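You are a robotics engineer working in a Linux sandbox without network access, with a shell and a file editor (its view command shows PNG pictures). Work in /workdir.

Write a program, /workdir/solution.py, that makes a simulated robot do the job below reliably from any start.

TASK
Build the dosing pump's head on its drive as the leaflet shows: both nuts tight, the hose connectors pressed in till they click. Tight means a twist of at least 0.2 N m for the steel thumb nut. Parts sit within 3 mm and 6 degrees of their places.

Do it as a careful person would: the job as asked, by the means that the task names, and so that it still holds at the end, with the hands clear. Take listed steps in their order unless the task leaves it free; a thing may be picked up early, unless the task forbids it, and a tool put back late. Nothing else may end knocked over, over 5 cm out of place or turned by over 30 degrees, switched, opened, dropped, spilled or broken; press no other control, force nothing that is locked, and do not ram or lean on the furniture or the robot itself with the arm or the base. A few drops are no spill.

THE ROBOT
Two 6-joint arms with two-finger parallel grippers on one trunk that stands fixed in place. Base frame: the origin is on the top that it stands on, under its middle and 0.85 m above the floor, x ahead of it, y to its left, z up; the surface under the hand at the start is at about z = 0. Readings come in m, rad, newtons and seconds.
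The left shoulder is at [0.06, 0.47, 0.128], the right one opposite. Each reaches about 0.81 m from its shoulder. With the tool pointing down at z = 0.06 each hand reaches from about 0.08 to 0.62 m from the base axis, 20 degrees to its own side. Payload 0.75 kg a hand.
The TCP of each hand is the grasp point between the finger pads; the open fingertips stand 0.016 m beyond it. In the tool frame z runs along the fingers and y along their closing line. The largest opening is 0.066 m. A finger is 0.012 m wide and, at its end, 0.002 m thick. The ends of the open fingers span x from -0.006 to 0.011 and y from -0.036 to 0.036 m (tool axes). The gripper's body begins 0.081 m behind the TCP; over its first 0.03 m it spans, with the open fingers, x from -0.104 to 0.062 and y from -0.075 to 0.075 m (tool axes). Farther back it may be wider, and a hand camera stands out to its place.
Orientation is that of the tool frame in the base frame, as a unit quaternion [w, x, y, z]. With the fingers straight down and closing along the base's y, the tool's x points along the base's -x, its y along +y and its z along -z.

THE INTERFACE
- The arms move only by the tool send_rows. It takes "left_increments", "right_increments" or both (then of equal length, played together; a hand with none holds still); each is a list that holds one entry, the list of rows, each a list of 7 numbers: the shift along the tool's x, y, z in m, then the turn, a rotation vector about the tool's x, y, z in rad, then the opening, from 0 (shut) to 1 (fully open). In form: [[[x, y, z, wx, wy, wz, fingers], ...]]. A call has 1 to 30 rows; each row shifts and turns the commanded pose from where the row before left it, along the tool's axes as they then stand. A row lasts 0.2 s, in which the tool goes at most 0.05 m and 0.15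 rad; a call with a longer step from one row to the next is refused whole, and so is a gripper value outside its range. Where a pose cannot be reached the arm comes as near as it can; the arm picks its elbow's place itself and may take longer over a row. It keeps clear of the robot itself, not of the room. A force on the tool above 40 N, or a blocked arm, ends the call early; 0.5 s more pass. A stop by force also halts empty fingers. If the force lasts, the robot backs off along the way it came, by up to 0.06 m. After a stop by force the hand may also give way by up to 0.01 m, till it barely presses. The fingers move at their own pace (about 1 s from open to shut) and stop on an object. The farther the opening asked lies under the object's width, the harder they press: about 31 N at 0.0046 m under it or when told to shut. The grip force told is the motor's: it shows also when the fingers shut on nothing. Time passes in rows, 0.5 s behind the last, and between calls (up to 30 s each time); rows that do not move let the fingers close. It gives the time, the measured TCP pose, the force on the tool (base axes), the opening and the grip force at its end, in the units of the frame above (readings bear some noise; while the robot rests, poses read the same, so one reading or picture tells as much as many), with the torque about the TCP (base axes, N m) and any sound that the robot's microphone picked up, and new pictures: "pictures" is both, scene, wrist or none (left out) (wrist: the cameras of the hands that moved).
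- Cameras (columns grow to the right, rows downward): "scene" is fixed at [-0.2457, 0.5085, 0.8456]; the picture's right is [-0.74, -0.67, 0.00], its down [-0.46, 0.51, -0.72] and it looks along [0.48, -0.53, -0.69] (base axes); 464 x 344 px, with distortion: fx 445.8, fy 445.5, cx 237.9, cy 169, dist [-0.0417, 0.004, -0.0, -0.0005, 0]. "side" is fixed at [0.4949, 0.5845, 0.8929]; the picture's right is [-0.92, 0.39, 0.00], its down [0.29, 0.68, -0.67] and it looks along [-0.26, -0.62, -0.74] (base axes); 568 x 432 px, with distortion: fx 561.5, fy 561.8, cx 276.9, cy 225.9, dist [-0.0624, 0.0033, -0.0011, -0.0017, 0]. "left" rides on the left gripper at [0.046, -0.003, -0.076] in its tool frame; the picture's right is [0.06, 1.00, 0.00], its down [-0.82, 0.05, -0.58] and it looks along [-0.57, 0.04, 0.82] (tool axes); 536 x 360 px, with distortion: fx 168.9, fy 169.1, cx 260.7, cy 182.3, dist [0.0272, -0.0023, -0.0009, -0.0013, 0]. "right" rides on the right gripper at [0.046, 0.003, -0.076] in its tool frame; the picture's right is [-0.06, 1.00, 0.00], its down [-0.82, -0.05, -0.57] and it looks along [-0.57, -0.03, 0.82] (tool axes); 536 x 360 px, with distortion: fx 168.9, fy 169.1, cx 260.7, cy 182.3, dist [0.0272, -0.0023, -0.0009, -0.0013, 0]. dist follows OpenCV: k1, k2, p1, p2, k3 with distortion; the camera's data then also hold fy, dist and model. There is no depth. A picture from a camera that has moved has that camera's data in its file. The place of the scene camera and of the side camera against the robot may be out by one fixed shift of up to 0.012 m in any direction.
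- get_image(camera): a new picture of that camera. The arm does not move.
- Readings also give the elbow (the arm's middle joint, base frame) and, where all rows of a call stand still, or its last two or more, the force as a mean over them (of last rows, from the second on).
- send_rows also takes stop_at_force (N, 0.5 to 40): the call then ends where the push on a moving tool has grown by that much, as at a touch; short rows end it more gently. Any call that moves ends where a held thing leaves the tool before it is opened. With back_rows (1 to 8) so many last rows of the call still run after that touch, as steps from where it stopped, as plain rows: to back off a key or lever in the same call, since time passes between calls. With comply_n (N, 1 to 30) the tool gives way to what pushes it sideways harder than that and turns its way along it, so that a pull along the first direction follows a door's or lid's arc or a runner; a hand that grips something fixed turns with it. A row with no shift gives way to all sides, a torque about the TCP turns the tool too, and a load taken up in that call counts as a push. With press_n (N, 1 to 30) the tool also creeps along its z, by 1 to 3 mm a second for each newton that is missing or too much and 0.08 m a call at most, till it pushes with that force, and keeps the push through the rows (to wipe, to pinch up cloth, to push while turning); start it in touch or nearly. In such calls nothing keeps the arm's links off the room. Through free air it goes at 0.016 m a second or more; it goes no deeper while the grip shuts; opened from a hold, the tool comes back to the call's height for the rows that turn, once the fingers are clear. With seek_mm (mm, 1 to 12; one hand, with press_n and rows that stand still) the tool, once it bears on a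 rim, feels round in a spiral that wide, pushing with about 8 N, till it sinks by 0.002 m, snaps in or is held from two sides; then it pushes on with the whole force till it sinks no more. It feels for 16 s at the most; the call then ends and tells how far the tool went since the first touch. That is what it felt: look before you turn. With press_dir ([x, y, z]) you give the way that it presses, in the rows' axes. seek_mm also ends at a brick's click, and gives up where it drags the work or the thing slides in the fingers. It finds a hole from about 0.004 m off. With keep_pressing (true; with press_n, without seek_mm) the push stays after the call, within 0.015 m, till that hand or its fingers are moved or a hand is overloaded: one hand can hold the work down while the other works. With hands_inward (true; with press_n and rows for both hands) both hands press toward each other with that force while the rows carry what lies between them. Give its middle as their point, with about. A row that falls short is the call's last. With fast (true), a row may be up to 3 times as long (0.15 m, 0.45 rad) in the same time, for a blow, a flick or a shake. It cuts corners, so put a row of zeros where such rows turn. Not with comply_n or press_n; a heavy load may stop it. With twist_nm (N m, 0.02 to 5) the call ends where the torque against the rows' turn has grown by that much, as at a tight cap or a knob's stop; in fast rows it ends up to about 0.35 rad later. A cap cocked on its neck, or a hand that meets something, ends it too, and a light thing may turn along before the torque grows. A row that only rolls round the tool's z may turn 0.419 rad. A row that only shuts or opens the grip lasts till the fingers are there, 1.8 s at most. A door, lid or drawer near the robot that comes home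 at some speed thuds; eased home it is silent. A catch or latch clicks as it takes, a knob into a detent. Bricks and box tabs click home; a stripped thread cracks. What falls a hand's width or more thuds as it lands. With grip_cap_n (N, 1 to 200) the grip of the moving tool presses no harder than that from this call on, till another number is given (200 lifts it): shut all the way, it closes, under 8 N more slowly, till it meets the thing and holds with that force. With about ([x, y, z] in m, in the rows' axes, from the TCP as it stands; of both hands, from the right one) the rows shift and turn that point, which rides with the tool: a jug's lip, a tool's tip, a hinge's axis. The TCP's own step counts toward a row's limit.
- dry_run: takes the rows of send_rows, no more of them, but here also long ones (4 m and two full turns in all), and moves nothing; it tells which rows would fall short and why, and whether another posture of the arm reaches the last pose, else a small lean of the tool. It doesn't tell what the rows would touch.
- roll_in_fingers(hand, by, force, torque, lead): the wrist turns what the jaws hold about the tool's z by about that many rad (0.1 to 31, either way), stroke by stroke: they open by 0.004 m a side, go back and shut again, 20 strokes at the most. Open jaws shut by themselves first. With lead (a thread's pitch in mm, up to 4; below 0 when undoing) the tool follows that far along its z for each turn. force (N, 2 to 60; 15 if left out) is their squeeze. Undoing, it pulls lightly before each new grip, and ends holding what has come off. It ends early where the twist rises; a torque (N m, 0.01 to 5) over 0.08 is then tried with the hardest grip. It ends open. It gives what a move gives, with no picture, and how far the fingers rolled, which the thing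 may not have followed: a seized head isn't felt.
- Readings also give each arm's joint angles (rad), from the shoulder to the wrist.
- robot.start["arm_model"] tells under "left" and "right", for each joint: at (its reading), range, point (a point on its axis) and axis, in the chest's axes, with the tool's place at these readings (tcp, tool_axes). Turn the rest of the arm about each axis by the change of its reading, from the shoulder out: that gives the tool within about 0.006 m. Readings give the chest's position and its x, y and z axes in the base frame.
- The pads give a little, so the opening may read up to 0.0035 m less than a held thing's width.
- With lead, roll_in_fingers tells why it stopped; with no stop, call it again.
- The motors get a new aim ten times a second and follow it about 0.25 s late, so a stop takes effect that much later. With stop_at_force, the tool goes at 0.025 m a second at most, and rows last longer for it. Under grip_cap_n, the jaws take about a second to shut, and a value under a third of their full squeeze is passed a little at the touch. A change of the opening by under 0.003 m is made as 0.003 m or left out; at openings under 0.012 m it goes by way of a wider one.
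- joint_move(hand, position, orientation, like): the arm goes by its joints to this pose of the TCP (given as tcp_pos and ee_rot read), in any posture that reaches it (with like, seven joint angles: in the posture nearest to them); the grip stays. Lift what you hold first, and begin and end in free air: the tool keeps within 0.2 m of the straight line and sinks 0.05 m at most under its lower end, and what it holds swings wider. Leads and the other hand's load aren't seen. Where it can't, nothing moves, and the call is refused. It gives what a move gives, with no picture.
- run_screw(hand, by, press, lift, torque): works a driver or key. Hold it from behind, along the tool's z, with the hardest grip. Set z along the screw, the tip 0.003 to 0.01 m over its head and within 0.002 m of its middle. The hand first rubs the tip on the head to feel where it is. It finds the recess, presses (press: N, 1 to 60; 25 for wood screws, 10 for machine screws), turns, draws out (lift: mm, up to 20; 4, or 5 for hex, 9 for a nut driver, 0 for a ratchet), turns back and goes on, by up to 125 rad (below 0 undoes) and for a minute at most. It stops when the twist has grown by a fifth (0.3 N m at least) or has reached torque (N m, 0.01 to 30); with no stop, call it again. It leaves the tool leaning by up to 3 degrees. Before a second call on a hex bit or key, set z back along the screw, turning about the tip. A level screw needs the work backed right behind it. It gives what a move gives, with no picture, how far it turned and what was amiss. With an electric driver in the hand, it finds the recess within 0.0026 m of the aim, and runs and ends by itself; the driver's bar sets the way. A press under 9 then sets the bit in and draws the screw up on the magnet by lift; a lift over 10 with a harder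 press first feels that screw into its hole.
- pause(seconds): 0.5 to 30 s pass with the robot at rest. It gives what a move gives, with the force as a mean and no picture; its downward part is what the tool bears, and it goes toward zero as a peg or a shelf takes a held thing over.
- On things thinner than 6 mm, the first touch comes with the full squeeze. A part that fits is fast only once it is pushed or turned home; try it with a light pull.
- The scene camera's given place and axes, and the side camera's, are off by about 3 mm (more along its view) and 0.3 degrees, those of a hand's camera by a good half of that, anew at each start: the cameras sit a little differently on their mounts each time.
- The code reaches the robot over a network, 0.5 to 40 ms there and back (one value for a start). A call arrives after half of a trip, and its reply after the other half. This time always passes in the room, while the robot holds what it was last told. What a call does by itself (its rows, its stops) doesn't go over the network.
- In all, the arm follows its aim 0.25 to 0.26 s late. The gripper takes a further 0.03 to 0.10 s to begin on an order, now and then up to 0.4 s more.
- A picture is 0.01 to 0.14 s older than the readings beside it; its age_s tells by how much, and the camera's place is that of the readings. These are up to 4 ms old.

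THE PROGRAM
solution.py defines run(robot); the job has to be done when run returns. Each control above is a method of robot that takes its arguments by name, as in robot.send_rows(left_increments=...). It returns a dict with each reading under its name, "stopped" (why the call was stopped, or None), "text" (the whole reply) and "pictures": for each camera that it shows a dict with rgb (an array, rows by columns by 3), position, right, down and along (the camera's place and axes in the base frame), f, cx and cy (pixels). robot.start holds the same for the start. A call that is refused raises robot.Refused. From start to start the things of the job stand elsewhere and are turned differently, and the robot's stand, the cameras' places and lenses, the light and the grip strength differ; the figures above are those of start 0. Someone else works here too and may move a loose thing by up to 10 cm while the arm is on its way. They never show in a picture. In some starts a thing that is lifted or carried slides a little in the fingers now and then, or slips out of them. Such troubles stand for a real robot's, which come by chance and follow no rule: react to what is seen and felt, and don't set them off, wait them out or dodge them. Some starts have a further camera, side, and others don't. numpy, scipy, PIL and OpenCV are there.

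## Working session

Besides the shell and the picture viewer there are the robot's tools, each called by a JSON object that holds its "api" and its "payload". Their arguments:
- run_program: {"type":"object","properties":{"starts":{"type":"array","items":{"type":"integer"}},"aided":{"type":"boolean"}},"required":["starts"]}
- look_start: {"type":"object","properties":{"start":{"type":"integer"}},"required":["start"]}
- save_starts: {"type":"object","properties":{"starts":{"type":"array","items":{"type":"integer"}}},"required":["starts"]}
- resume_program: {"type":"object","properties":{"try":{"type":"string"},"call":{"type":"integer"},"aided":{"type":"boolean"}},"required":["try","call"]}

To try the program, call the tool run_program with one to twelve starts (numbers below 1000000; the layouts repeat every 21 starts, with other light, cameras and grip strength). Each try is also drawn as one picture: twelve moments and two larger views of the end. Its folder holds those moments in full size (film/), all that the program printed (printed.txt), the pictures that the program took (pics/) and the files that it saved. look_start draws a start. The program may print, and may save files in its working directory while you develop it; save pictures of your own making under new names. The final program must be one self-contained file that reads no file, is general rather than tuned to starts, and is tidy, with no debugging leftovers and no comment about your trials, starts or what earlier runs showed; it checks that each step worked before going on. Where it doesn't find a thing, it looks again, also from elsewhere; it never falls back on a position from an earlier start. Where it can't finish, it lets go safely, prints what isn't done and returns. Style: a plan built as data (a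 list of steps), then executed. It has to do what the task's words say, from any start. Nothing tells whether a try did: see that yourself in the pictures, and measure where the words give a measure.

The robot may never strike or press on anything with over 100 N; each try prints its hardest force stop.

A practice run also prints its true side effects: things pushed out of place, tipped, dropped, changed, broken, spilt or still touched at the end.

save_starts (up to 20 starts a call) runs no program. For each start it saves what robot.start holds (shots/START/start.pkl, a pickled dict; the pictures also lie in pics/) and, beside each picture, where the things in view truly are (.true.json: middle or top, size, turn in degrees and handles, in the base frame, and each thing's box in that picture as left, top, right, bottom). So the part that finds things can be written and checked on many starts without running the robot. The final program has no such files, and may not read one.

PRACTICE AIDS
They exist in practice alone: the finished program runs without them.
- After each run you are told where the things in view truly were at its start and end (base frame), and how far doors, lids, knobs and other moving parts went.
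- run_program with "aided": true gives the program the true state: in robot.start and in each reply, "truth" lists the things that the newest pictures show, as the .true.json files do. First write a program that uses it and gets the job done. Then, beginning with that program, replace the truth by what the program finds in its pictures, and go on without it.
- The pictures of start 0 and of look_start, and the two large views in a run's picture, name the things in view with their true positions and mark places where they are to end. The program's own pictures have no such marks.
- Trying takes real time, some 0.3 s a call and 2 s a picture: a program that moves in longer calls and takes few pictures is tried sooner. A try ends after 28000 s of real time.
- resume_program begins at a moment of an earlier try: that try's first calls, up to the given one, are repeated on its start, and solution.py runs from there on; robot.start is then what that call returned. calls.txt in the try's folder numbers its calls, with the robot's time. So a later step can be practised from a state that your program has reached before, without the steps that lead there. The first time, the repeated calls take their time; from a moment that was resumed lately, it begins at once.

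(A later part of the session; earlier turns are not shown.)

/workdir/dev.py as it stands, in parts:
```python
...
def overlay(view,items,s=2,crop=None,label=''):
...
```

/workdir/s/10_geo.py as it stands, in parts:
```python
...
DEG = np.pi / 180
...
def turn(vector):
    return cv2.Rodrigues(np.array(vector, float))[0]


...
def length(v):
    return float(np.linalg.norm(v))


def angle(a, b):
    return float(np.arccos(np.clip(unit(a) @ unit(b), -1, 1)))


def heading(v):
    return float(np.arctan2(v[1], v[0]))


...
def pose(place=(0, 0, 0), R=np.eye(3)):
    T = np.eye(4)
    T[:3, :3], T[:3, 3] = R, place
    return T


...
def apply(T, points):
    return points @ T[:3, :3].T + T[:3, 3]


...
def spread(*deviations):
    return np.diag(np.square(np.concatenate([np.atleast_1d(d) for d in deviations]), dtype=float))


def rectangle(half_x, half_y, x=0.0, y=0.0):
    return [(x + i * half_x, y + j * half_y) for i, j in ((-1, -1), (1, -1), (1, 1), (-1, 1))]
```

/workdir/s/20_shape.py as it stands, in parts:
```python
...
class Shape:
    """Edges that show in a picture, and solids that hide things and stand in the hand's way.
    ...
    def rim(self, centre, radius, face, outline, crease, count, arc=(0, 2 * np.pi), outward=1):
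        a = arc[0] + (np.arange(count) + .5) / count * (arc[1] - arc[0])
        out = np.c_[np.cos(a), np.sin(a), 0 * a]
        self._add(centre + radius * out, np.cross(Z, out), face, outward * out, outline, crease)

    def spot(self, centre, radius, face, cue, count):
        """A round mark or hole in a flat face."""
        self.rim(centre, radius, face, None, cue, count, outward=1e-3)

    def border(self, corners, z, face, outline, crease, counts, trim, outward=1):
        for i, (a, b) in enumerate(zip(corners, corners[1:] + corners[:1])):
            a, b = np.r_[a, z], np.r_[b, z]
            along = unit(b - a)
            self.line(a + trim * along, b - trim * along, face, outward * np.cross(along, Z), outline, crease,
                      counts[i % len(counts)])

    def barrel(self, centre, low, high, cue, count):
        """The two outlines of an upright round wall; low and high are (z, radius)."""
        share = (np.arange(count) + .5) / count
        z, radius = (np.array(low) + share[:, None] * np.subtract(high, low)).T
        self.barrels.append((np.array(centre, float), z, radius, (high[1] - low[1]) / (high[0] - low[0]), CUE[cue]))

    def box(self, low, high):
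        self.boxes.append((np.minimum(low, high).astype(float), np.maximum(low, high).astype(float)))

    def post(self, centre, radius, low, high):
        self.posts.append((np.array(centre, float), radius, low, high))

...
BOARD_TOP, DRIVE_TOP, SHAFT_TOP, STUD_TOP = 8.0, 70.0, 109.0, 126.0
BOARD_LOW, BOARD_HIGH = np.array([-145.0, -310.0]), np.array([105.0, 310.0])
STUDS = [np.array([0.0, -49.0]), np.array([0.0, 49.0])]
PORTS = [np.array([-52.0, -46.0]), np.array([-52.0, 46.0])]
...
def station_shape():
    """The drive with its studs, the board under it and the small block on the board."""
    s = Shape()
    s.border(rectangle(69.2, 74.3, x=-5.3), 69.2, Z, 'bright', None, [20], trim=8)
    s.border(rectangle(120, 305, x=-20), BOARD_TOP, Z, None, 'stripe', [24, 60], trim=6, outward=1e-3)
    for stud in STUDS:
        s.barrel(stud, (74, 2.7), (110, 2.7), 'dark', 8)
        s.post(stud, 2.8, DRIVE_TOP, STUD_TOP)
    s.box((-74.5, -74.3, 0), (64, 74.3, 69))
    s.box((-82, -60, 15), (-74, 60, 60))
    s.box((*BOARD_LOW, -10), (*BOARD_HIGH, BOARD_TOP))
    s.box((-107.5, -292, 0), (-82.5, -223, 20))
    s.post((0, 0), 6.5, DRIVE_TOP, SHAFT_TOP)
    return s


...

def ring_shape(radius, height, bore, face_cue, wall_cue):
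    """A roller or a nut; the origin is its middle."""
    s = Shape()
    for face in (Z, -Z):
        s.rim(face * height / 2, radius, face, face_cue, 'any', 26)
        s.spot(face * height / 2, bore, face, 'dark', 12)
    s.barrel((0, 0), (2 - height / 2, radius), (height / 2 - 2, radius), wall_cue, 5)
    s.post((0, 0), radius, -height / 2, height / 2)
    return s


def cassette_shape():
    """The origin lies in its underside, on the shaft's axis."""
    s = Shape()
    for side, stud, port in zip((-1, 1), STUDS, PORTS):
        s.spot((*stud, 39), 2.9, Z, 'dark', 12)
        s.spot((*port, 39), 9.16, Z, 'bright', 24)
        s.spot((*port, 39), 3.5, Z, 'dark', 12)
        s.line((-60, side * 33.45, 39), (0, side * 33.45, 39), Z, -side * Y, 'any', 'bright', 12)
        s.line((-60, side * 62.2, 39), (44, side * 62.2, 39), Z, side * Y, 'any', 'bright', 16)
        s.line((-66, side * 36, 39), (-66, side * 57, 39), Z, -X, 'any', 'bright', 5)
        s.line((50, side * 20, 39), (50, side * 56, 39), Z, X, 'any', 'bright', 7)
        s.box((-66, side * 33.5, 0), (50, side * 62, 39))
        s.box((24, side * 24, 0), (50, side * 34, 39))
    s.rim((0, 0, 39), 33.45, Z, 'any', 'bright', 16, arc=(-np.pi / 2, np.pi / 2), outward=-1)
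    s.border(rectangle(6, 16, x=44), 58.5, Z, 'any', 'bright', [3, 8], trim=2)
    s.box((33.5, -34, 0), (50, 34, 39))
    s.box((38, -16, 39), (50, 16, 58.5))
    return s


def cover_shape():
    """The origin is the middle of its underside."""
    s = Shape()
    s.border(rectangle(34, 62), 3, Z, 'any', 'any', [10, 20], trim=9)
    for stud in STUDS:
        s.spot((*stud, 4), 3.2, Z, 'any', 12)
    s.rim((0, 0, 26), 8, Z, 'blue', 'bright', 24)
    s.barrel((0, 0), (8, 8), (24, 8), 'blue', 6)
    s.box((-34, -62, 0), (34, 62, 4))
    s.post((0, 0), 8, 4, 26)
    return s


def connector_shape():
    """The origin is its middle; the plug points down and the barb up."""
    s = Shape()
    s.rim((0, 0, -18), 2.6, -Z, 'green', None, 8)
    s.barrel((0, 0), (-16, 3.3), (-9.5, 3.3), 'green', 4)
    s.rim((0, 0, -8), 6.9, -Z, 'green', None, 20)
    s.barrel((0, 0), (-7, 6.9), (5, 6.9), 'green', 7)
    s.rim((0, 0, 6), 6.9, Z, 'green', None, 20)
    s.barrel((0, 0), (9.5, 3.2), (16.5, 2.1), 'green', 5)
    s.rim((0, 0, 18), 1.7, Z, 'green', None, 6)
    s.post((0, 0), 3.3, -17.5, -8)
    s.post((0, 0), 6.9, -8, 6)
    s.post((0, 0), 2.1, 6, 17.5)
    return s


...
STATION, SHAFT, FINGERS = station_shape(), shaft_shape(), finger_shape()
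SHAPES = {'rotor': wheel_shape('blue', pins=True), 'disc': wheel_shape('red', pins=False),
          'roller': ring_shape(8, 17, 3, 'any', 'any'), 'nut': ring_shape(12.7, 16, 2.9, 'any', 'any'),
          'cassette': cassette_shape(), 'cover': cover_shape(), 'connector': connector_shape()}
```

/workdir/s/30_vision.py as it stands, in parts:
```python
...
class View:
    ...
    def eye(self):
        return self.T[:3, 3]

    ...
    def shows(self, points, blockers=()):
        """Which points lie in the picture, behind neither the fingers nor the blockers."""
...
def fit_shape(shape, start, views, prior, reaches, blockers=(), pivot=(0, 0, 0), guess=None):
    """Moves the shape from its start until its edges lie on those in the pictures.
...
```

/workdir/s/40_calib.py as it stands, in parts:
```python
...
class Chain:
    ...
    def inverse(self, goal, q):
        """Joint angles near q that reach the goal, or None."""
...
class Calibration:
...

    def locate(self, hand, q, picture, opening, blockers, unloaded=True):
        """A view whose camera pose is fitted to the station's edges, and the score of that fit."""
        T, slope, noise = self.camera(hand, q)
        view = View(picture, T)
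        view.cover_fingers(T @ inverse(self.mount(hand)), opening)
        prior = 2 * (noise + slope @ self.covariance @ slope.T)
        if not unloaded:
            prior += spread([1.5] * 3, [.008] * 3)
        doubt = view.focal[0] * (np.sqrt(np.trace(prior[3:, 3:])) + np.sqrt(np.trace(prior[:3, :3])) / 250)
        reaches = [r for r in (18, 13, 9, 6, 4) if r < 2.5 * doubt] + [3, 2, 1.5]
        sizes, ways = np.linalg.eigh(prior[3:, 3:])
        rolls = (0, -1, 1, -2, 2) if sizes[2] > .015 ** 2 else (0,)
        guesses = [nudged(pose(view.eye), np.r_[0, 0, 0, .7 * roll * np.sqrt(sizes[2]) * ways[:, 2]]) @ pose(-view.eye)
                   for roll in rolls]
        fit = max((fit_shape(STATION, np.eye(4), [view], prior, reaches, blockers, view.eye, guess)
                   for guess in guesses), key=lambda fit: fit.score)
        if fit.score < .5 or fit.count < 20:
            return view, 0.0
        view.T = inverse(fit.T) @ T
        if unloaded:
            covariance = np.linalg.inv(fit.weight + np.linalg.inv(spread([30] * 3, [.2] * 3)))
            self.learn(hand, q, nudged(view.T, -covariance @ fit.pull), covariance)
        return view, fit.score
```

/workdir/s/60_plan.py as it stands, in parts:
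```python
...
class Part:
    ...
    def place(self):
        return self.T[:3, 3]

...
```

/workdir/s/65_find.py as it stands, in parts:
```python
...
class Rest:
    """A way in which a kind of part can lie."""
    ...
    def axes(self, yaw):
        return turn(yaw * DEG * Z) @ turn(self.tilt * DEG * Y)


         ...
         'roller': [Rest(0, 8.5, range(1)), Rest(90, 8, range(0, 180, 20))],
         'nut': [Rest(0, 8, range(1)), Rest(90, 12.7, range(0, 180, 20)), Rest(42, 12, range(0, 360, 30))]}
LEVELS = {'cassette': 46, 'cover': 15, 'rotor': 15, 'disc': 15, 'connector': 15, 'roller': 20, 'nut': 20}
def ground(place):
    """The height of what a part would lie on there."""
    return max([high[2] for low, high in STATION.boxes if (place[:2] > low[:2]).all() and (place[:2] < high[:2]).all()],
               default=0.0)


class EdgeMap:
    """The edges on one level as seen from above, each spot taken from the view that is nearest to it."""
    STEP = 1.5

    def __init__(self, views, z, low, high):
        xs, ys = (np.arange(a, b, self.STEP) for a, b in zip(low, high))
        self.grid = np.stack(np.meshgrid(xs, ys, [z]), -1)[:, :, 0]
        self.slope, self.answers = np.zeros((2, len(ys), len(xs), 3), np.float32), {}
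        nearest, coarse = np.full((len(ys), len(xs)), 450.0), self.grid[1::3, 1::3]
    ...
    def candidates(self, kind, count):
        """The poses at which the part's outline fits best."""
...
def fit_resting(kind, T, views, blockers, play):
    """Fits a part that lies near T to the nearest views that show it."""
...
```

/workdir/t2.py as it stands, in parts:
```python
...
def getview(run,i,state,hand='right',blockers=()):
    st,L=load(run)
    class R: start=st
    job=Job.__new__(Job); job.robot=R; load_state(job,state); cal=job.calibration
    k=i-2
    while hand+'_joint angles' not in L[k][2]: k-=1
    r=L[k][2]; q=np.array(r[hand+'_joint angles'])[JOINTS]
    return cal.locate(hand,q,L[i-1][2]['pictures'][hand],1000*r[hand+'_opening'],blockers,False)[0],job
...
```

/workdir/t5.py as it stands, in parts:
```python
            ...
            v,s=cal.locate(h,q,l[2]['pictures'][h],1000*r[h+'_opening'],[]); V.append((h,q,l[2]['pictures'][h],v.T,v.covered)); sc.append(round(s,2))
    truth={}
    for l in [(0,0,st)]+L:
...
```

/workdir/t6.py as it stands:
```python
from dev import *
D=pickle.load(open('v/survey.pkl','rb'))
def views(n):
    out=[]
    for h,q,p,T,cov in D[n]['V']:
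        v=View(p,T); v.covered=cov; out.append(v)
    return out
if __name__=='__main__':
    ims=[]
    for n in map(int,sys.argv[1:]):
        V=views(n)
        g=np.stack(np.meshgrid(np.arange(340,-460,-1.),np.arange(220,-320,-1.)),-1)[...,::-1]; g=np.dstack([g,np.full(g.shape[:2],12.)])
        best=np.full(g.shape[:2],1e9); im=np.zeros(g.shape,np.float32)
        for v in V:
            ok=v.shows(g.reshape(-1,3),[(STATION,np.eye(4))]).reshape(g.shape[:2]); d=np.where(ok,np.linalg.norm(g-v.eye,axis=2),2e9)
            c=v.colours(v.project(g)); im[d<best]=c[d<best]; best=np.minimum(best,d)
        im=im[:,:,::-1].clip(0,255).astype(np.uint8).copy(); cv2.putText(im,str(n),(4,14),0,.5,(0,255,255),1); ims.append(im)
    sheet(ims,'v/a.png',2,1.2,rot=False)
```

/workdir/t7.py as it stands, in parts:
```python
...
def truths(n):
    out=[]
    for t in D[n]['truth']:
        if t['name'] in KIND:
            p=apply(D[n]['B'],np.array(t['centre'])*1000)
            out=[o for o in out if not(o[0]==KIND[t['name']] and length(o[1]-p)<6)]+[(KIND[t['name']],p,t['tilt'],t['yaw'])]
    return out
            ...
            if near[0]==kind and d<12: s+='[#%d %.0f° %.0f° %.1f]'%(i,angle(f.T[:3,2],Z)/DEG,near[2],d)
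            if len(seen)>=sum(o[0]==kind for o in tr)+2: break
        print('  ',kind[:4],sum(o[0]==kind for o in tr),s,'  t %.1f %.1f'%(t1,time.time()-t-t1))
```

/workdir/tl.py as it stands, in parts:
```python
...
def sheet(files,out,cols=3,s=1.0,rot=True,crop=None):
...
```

View /workdir/v/a.png

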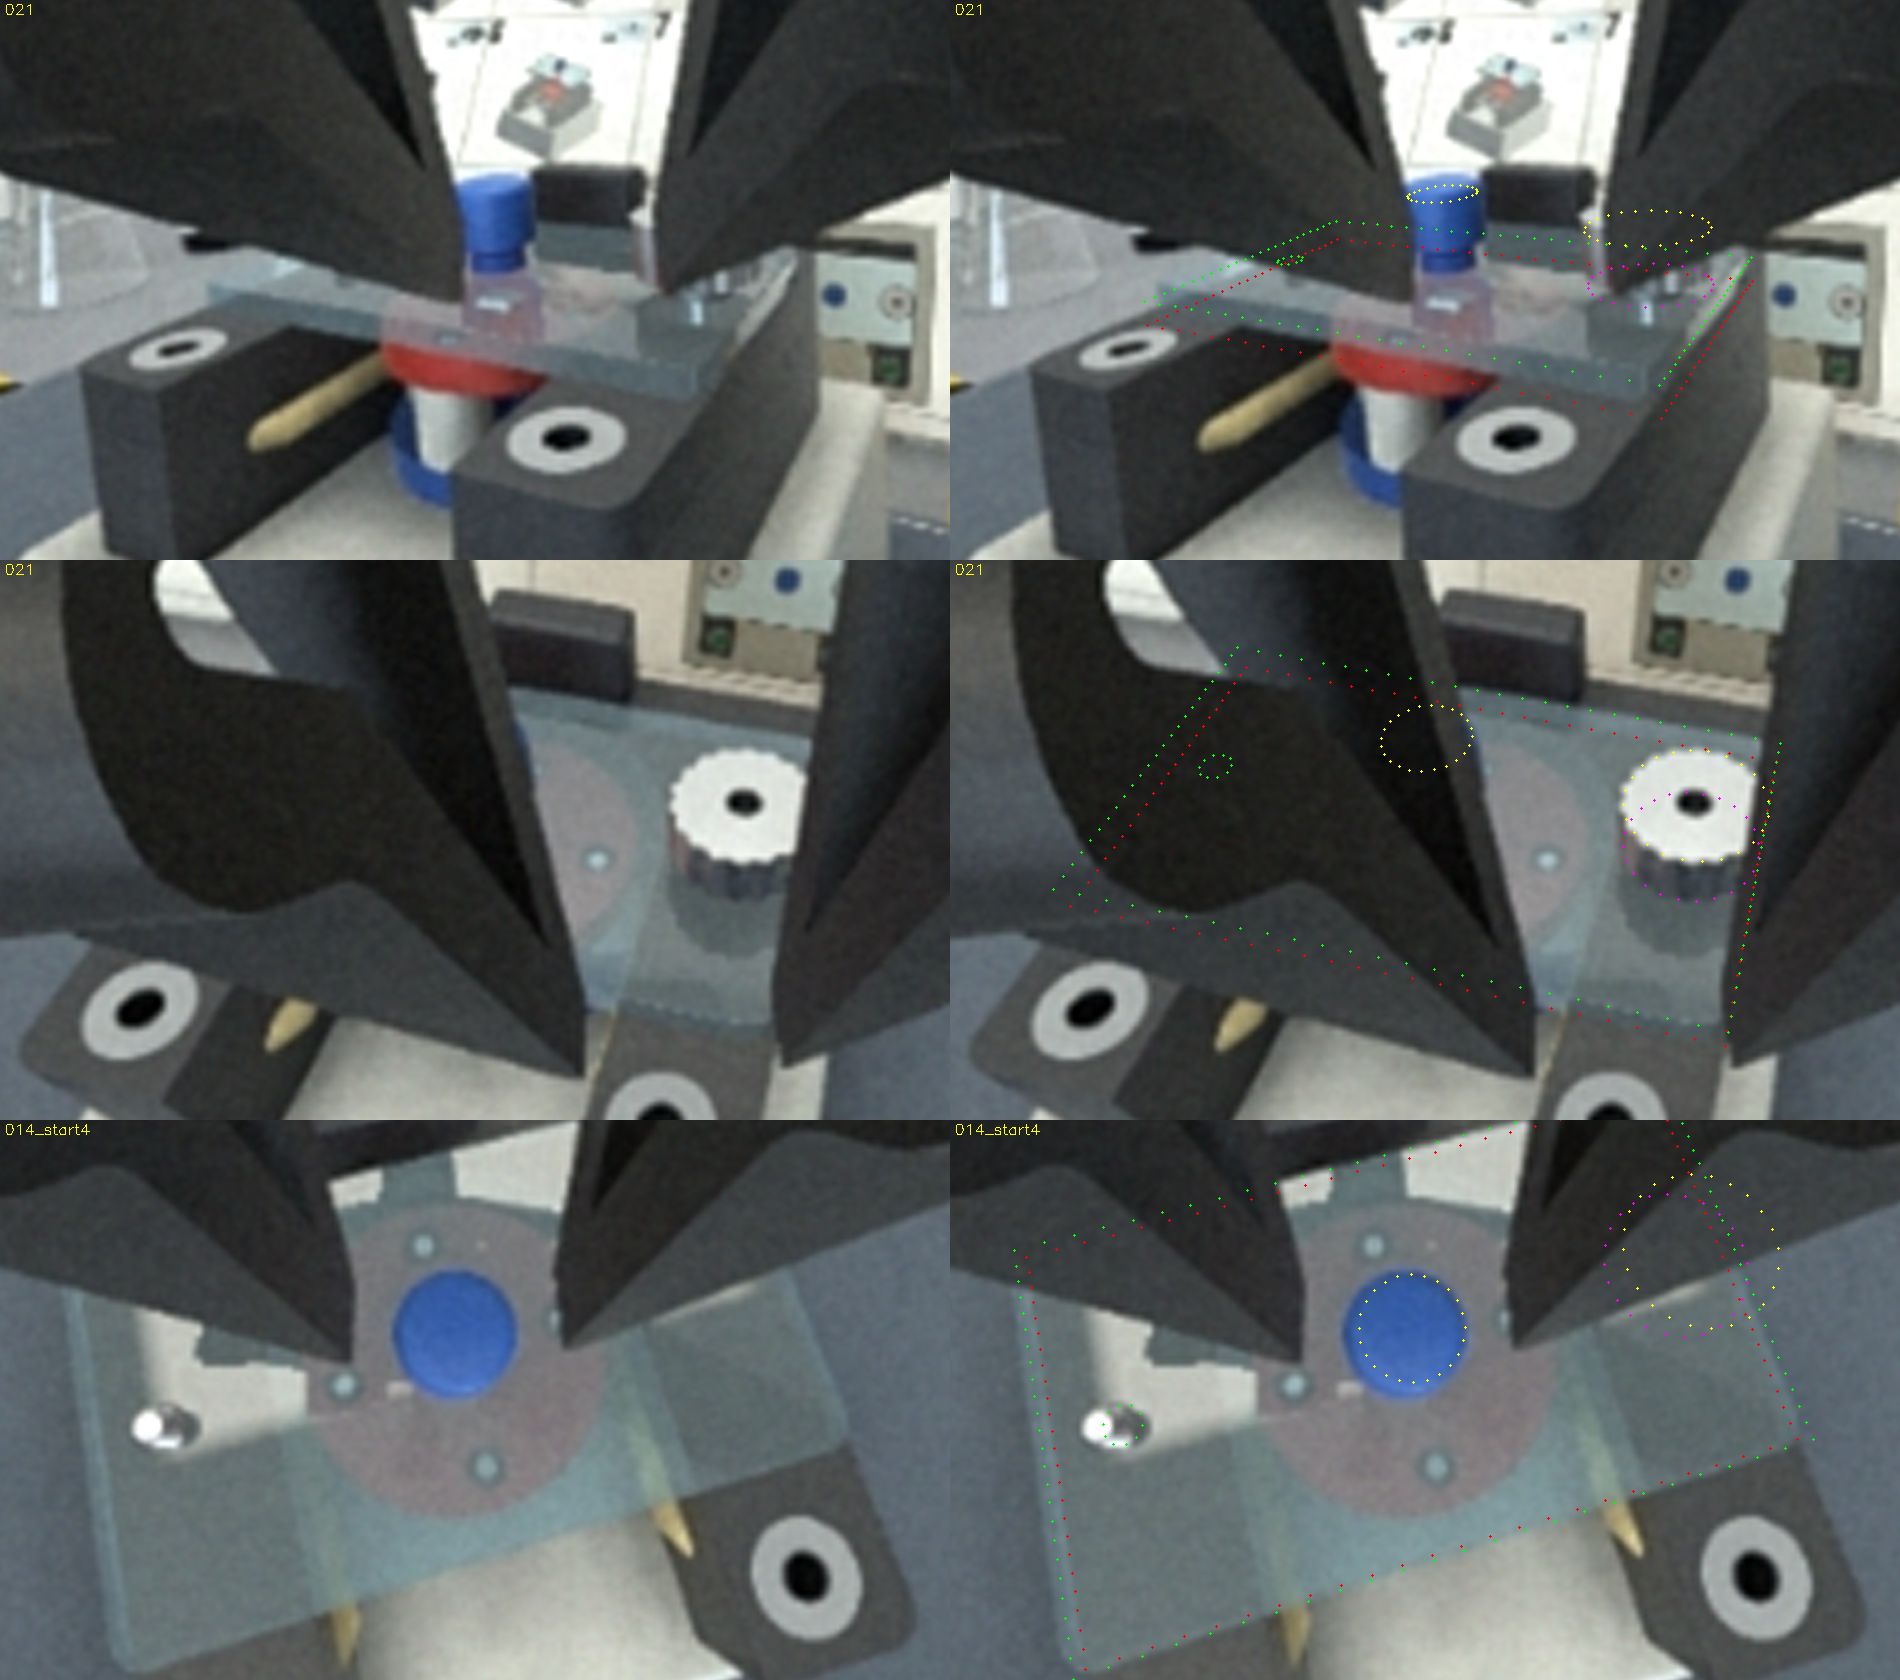

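```bash
cd /workdir && grep grip runs/014_start4/printed.txt; cat > t9.py <<'E'
from t7 import *
from t2 import getview
from scipy.optimize import minimize
def mk(hx,hy,th,kr,top,hr):
    s=Shape()
    s.border(rectangle(hx,hy),th,Z,'any',None,[10,20],trim=6); s.border(rectangle(hx,hy),0,-Z,'any',None,[10,20],trim=6)
    for stud in STUDS: s.spot((*stud,th),hr,Z,'any',12)
    s.rim((0,0,top),kr,Z,'blue',None,24); s.barrel((0,0),(14,kr),(24,kr),'blue',6)
    s.post((0,0),kr,12,top); return s
v1,job=getview('021',51,'runs/017_start4/state_turned.pkl'); v2,_=getview('014_start4',35,'runs/017_start4/state_turned.pkl')
data=[]
for v in (v1,v2):
    f=fit_shape(SHAPES['cassette'],pose((0,0,70)),[v],spread([1,1,1],[.003,.003,.02]),(3,2,1.5)); v.T=pose((0,0,70))@inverse(f.T)@v.T; data.append(([v],pose((0,0,109))))
for n in (4,14,18,2,5,9,11,12):
    V=views(n); C=EdgeMap(V,15,(-320,-100),(100,360)).candidates('cover',1); f=fit_resting('cover',C[0],V,[(STATION,np.eye(4))],4)
    T=pose((*f.T[:2,3],8),turn(heading(f.T[:3,0])*Z))
    for v in sorted((v for v in V if v.shows(apply(T,SHAPES['cover'].skin)).mean()>.9),key=lambda v:length(v.eye-T[:3,3]))[:2]: data.append(([v],T))
p=[33.5,61,6,9,26,3.2]
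for rnd in range(2):
  for k,steps in enumerate([(-1,-.5,0,.5,1),(-1.5,-1,-.5,0,.5,1),(-1,0,1),(-.6,-.3,0,.3,.6),(-1,0,1,2),(-.4,0,.4)]):
    res=[]
    for d in steps:
        q=list(p); q[k]+=d; s=mk(*q); sc=[fit_shape(s,T,V,spread([2,2,.3],[.002,.002,.02]),(3,2,1.5)).score for V,T in data]; res.append(np.mean(sc[:2])/2+np.mean(sc[2:])/2)
    p[k]+=steps[int(np.argmax(res))]; print(k,np.round(res,3).tolist(),p)
E
python t9.py
```

```text
[12 210] grip 17.6 32.8
0 [0.649, 0.708, 0.727, 0.752, 0.705] [34.0, 61, 6, 9, 26, 3.2]
1 [0.722, 0.707, 0.72, 0.752, 0.756, 0.785] [34.0, 62, 6, 9, 26, 3.2]
2 [0.775, 0.785, 0.773] [34.0, 62, 6, 9, 26, 3.2]
3 [0.733, 0.763, 0.785, 0.784, 0.757] [34.0, 62, 6, 9, 26, 3.2]
4 [0.787, 0.785, 0.778, 0.767] [34.0, 62, 6, 9, 25, 3.2]
5 [0.79, 0.787, 0.776] [34.0, 62, 6, 9, 25, 2.8000000000000003]
0 [0.769, 0.772, 0.79, 0.747, 0.669] [34.0, 62, 6, 9, 25, 2.8000000000000003]
1 [0.745, 0.751, 0.767, 0.79, 0.776, 0.739] [34.0, 62, 6, 9, 25, 2.8000000000000003]
2 [0.763, 0.79, 0.775] [34.0, 62, 6, 9, 25, 2.8000000000000003]
3 [0.701, 0.761, 0.79, 0.796, 0.777] [34.0, 62, 6, 9.3, 25, 2.8000000000000003]
4 [0.794, 0.796, 0.786, 0.774] [34.0, 62, 6, 9.3, 25, 2.8000000000000003]
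5 [0.799, 0.796, 0.789] [34.0, 62, 6, 9.3, 25, 2.4000000000000004]
```

```bash
cd /workdir && python - <<'E'
s=open('s/20_shape.py').read()
i=s.index("def ring_shape"); j=s.index("def cassette_shape")
s=s[:i]+'''def roller_shape():
    """The origin is its middle."""
    s = Shape()
    for face in (Z, -Z):
        s.rim(8.5 * face, 8, face, 'any', 'any', 24)
        s.spot(8.5 * face, 3, face, 'dark', 14)
    s.barrel((0, 0), (-6.5, 8), (6.5, 8), 'any', 5)
    s.post((0, 0), 8, -8.5, 8.5)
    return s


def nut_shape():
    """The origin is its middle; the knurled head is on top and the collar below."""
    s = Shape()
    s.rim((0, 0, 8), 12.6, Z, 'any', 'any', 28)
    s.rim((0, 0, -4), 12.6, -Z, 'any', 'any', 28)
    s.barrel((0, 0), (-3, 12.6), (7, 12.6), 'any', 5)
    s.rim((0, 0, -8), 6, -Z, 'any', 'any', 14)
    s.barrel((0, 0), (-7.5, 6), (-4.5, 6), 'any', 2)
    for face in (Z, -Z):
        s.spot(8 * face, 2.9, face, 'dark', 12)
    s.post((0, 0), 12.6, -4, 8)
    s.post((0, 0), 6, -8, -3)
    return s


'''+s[j:]
i=s.index("    s.border(rectangle(34, 62), 3"); j=s.index("def connector_shape")
s=s[:i]+'''    for z, face in ((0, -Z), (6, Z)):
        s.border(rectangle(34, 62), z, face, 'any', None, [10, 20], trim=6)
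    for stud in STUDS:
        s.spot((*stud, 6), 2.9, Z, 'any', 12)
    s.rim((0, 0, 25.5), 9.1, Z, 'blue', None, 24)
    s.rim((0, 0, 12.5), 9.1, -Z, 'blue', None, 12)
    s.barrel((0, 0), (14, 9.1), (24, 9.1), 'blue', 6)
    s.box((-34, -62, 0), (34, 62, 6))
    s.post((0, 0), 9.1, 12, 25.5)
    return s


'''+s[j:]
s=s.replace("'roller': ring_shape(8, 17, 3, 'any', 'any'), 'nut': ring_shape(12.7, 16, 2.9, 'any', 'any'),","'roller': roller_shape(), 'nut': nut_shape(),")
open('s/20_shape.py','w').write(s)
s=open('s/65_find.py').read()
s=s.replace("'nut': [Rest(0, 8, range(1)), Rest(90, 12.7, range(0, 180, 20)), Rest(42, 12, range(0, 360, 30))]}","'nut': [Rest(0, 8, range(1)), Rest(180, 8, range(1)), Rest(90, 12.6, range(0, 360, 20)),\n                 Rest(37, 10.5, range(0, 360, 30))]}")
i=s.index("    return max([high[2]"); j=s.index("class EdgeMap")
s=s[:i]+'''    return max(z for z, (low, high) in ((0.0, (-np.inf, np.inf)), (BOARD_TOP, (BOARD_LOW, BOARD_HIGH)),
                                        (DRIVE_TOP, (DRIVE_LOW, DRIVE_HIGH)))
               if (place[:2] > low).all() and (place[:2] < high).all())


'''+s[j:]
open('s/65_find.py','w').write(s)
s=open('s/20_shape.py').read()
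s=s.replace("STUDS = [","DRIVE_LOW, DRIVE_HIGH = np.array([-74.5, -74.3]), np.array([64.0, 74.3])\nSTUDS = [").replace("s.box((-74.5, -74.3, 0), (64, 74.3, 69))","s.box((*DRIVE_LOW, 0), (*DRIVE_HIGH, 69))")
open('s/20_shape.py','w').write(s)
s=open('t5.py').read()
s=s.replace("    truth={}","    for i,(h,q,p,T,cov) in enumerate(V):\n        v,s=cal.locate(h,q,p,66,[],learn=False); V[i]=(h,q,p,v.T,cov); sc[i]=(round(s,2),round(length((inverse(v.T)@T@pose((0,0,280)))[:3,3]-280*Z),1))\n    truth={}")
open('t5.py','w').write(s)
s=open('s/40_calib.py').read()
s=s.replace("blockers, unloaded=True):","blockers, unloaded=True, learn=True):").replace("        if unloaded:\n            covariance","        if unloaded and learn:\n            covariance")
open('s/40_calib.py','w').write(s)
s=open('t7.py').read()
s=s.replace("            if len(seen)>=","            elif f.score>.5: s+=str(p[:2].round().astype(int).tolist())+'%.0f°'%(angle(f.T[:3,2],Z)/DEG)\n            if len(seen)>=")
open('t7.py','w').write(s)
E
python t5.py | head -4; python t7.py 3 4 14 18 0 2 5 6 9 11 12 19 | sed 's/  t [0-9. ]*$//' | grep "nut \|roll "
```

```text
0 [True, True] [(1.0, 3.1), (0.8, 0.4), (0.7, 0.0), (0.72, 0.1), (1.0, 1.8), (0.86, 0.6), (0.84, 0.1), (0.86, 0.2), (0.91, 0.0), (0.81, 0.0)] [ 2.52 -2.43] 0.1 0.6
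2 [True, True] [(0.91, 2.5), (0.83, 0.4), (0.66, 0.1), (0.6, 0.3), (0.91, 2.9), (0.89, 0.2), (0.76, 0.4), (0.77, 0.5), (0.83, 0.0), (0.81, 0.1)] [ 2.48 -2.44] -0.6 0.6
3 [True, True] [(0.72, 3.6), (0.83, 1.1), (0.73, 1.3), (0.78, 0.5), (0.86, 2.6), (0.88, 0.5), (0.83, 0.2), (0.91, 0.4), (0.93, 0.1), (0.82, 0.0)] [-2.72 -3.87] -0.7 0.6
4 [True, True] [(0.69, 4.6), (0.81, 0.5), (0.69, 0.1), (0.8, 0.1), (0.87, 1.6), (0.84, 0.4), (0.76, 0.5), (0.83, 0.9), (0.91, 0.0), (0.66, 0.0)] [-0.81 -3.14] 0.0 0.6
   roll 4  *0.95/164[#1 0° 0° 2.7] *0.95/129[#0 0° 0° 1.5] *0.93/167[#3 0° 0° 3.0] *0.87/132[#4 0° 0° 1.4] 0.57/136[188, -86]90° 0.57/172[213, -41]0° 
   nut 2  *0.76/158[#0 0° 0° 2.8] 0.58/185[182, -86]36° (nut)0.54/185[-27, -321]19° 0.52/102[-133, -23]90° 
   roll 4  *0.99/132[#3 0° 0° 0.2] *0.98/133[#0 0° 0° 0.4] *0.97/88[#1 0° 0° 0.1] *0.89/167[#2 0° 0° 0.3] 0.51/106[-131, -22]0° 0.51/171[201, -18]0° 
   nut 2  *0.95/172[#0 0° 0° 0.4] *0.83/177[#28 41° 42° 1.0] (rol)0.51/165[22, -218]38° (rol)0.49/128 
   roll 4  *0.97/105[#1 0° 0° 1.0] *0.78/135[#0 0° 0° 2.6] *0.69/150[#10 90° 90° 1.3] *0.65/135[#4 0° 0° 3.8] 0.57/155[177, -83]0° 0.54/170[207, -43]0° 
   nut 2  *0.81/186[#0 0° 0° 2.5] 0.55/163[178, -87]0° (rol)0.52/134[111, -131]90° (rol)0.50/135 
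   roll 4  *0.99/164[#4 0° 0° 0.4] *0.98/135[#2 0° 0° 0.4] *0.95/133[#1 0° 0° 0.3] *0.91/170[#3 0° 0° 0.5] 0.67/115[-132, -21]90° (nut)0.51/173[-160, -81]90° 
   nut 2  *0.82/155[#0 0° 0° 0.2] *0.78/136[#16 90° 90° 0.8] (nut)0.58/132[-130, -23]180° 0.54/162[182, -66]90° 
   roll 4  *0.98/134[#2 0° 0° 0.6] *0.97/43[#3 0° 0° 1.1] *0.97/169[#5 0° 0° 0.9] *0.92/167[#1 0° 0° 0.4] 0.38/174 0.33/117 
   nut 2  *0.87/148[#0 0° 0° 0.8] *0.86/173[#1 0° 0° 1.2] 0.48/151 (rol)0.46/232 
   roll 4  *0.98/137[#0 0° 0° 3.0] *0.90/165[#3 0° 0° 2.0] *0.87/164[#2 0° 0° 2.0] 0.57/118[-131, -21]90° *0.49/108[#15 90° 0° 2.9] 0.41/166 
   nut 2  *0.80/163[#1 0° 0° 1.1] *0.75/159[#0 0° 0° 2.6] (rol)0.44/188 0.41/232 
   roll 4  *0.96/141[#2 0° 0° 0.6] *0.95/136[#3 0° 0° 0.2] *0.87/167[#1 0° 0° 1.1] *0.68/153[#10 90° 90° 0.7] 0.49/134 (cov)0.49/64 
   nut 2  *0.90/163[#0 0° 0° 0.5] *0.72/171[#1 0° 0° 1.3] 0.45/135 0.45/230 
   roll 4  *0.99/129[#3 0° 0° 0.6] *0.98/135[#2 0° 0° 0.3] *0.97/135[#4 0° 0° 0.2] *0.86/168[#1 0° 0° 0.2] 0.63/160[197, -19]90° 0.59/113[-131, 22]0° 
   nut 2  *0.89/160[#0 0° 0° 0.4] (rol)0.55/180[-15, -285]180° (rol)0.54/186[61, -221]180° 0.53/162[192, -19]37° 
   roll 4  *0.98/127[#0 0° 0° 0.6] *0.98/127[#2 0° 0° 0.7] *0.90/155[#3 0° 0° 1.3] *0.81/166[#1 0° 0° 2.0] 0.57/116[-131, -22]0° (nut)0.48/128 
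   nut 2  *0.89/149[#0 0° 0° 1.0] *0.82/168[#1 0° 0° 0.6] 0.55/101[-130, -23]90° (nut)0.49/171 
   roll 4  *0.99/129[#5 0° 0° 0.8] *0.99/134[#0 0° 0° 0.6] *0.98/136[#2 0° 0° 0.7] *0.97/135[#1 0° 0° 0.2] 0.52/133[-131, 21]0° 0.47/117 
   nut 2  *0.89/170[#0 0° 0° 1.1] *0.84/162[#1 0° 0° 0.4] (rol)0.51/173[95, 108]37° (rol)0.50/173 
   roll 4  *0.98/135[#0 0° 0° 1.0] *0.89/157[#1 0° 0° 1.6] *0.87/153[#5 0° 0° 2.6] *0.86/167[#2 0° 0° 1.2] 0.43/113 0.37/136 
   nut 2  *0.87/175[#1 0° 0° 1.8] *0.82/159[#0 0° 0° 2.8] (rol)0.50/207 0.45/181 
   roll 4  *0.97/127[#3 0° 0° 0.8] *0.91/167[#0 0° 0° 1.5] *0.89/165[#5 0° 0° 0.4] *0.80/171[#4 0° 0° 2.4] (cov)0.57/56[-150, 242]90° 0.47/119 
   nut 2  *0.88/170[#0 0° 0° 1.8] *0.82/171[#1 0° 0° 2.9] 0.49/181 0.45/185 
```

```bash
cd /workdir && cat > t8.py <<'E'
from t7 import *
ims=[]
for n,kind in ((3,'nut'),(14,'nut'),(18,'nut'),(2,'roller')):
    V=views(n)
    for k,p,tilt,yaw in truths(n):
        if k==kind and (kind=='roller' and p[0]>90 or kind=='nut' and (tilt>5 or p[0]<-230)):
            r=RESTS[k][2 if k=='nut' else 0]
            F=sorted((fit_resting(k,pose(p,r.axes(y)),V,[(STATION,np.eye(4))],4) for y in r.yaws),key=lambda f:-f.score); f=F[0]
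            print(n,k,p.round(),tilt,yaw,[(round(f.score,2),round(heading(f.T[:3,2])/DEG)) for f in F[:5]],f.T[:3,3])
            for v in sorted((v for v in V if v.shows(p[None]+10*Z,[(STATION,np.eye(4))])[0]),key=lambda v:length(v.eye-p))[:3]:
                ims.append(overlay(v,[(SHAPES[k],f.T)],8,(p,310,310),'%d %s %d'%(n,k,length(v.eye-p))))
sheet(ims,'v/a.png',6,1,rot=False)
E
python t8.py
```

```text
3 nut [ -21. -333.   13.] 90 -173.0 [(0.58, -78), (0.54, 180), (0.52, -64), (0.5, -161), (0.48, 114)] [ -23.5  -333.     12.94]
14 nut [ -42. -324.   13.] 90 -176.0 [(0.71, -88), (0.69, -86), (0.49, 177), (0.47, 100), (0.47, -61)] [ -40.73 -325.18   12.76]
18 nut [-159.  -80.   13.] 90 90.0 [(0.78, -179), (0.55, 0), (0.53, 165), (0.5, -69), (0.49, 78)] [-159.63  -80.43   12.88]
2 roller [105. -72.  17.] 0 -44.0 [(0.79, -174)] [103.87 -73.55  17.42]
2 roller [ 137. -117.    9.] 0 -37.0 [(0.9, 166)] [ 135.89 -118.14    8.96]
2 roller [125. -35.   9.] 0 95.0 [(0.88, -115)] [124.96 -36.58   9.31]
```

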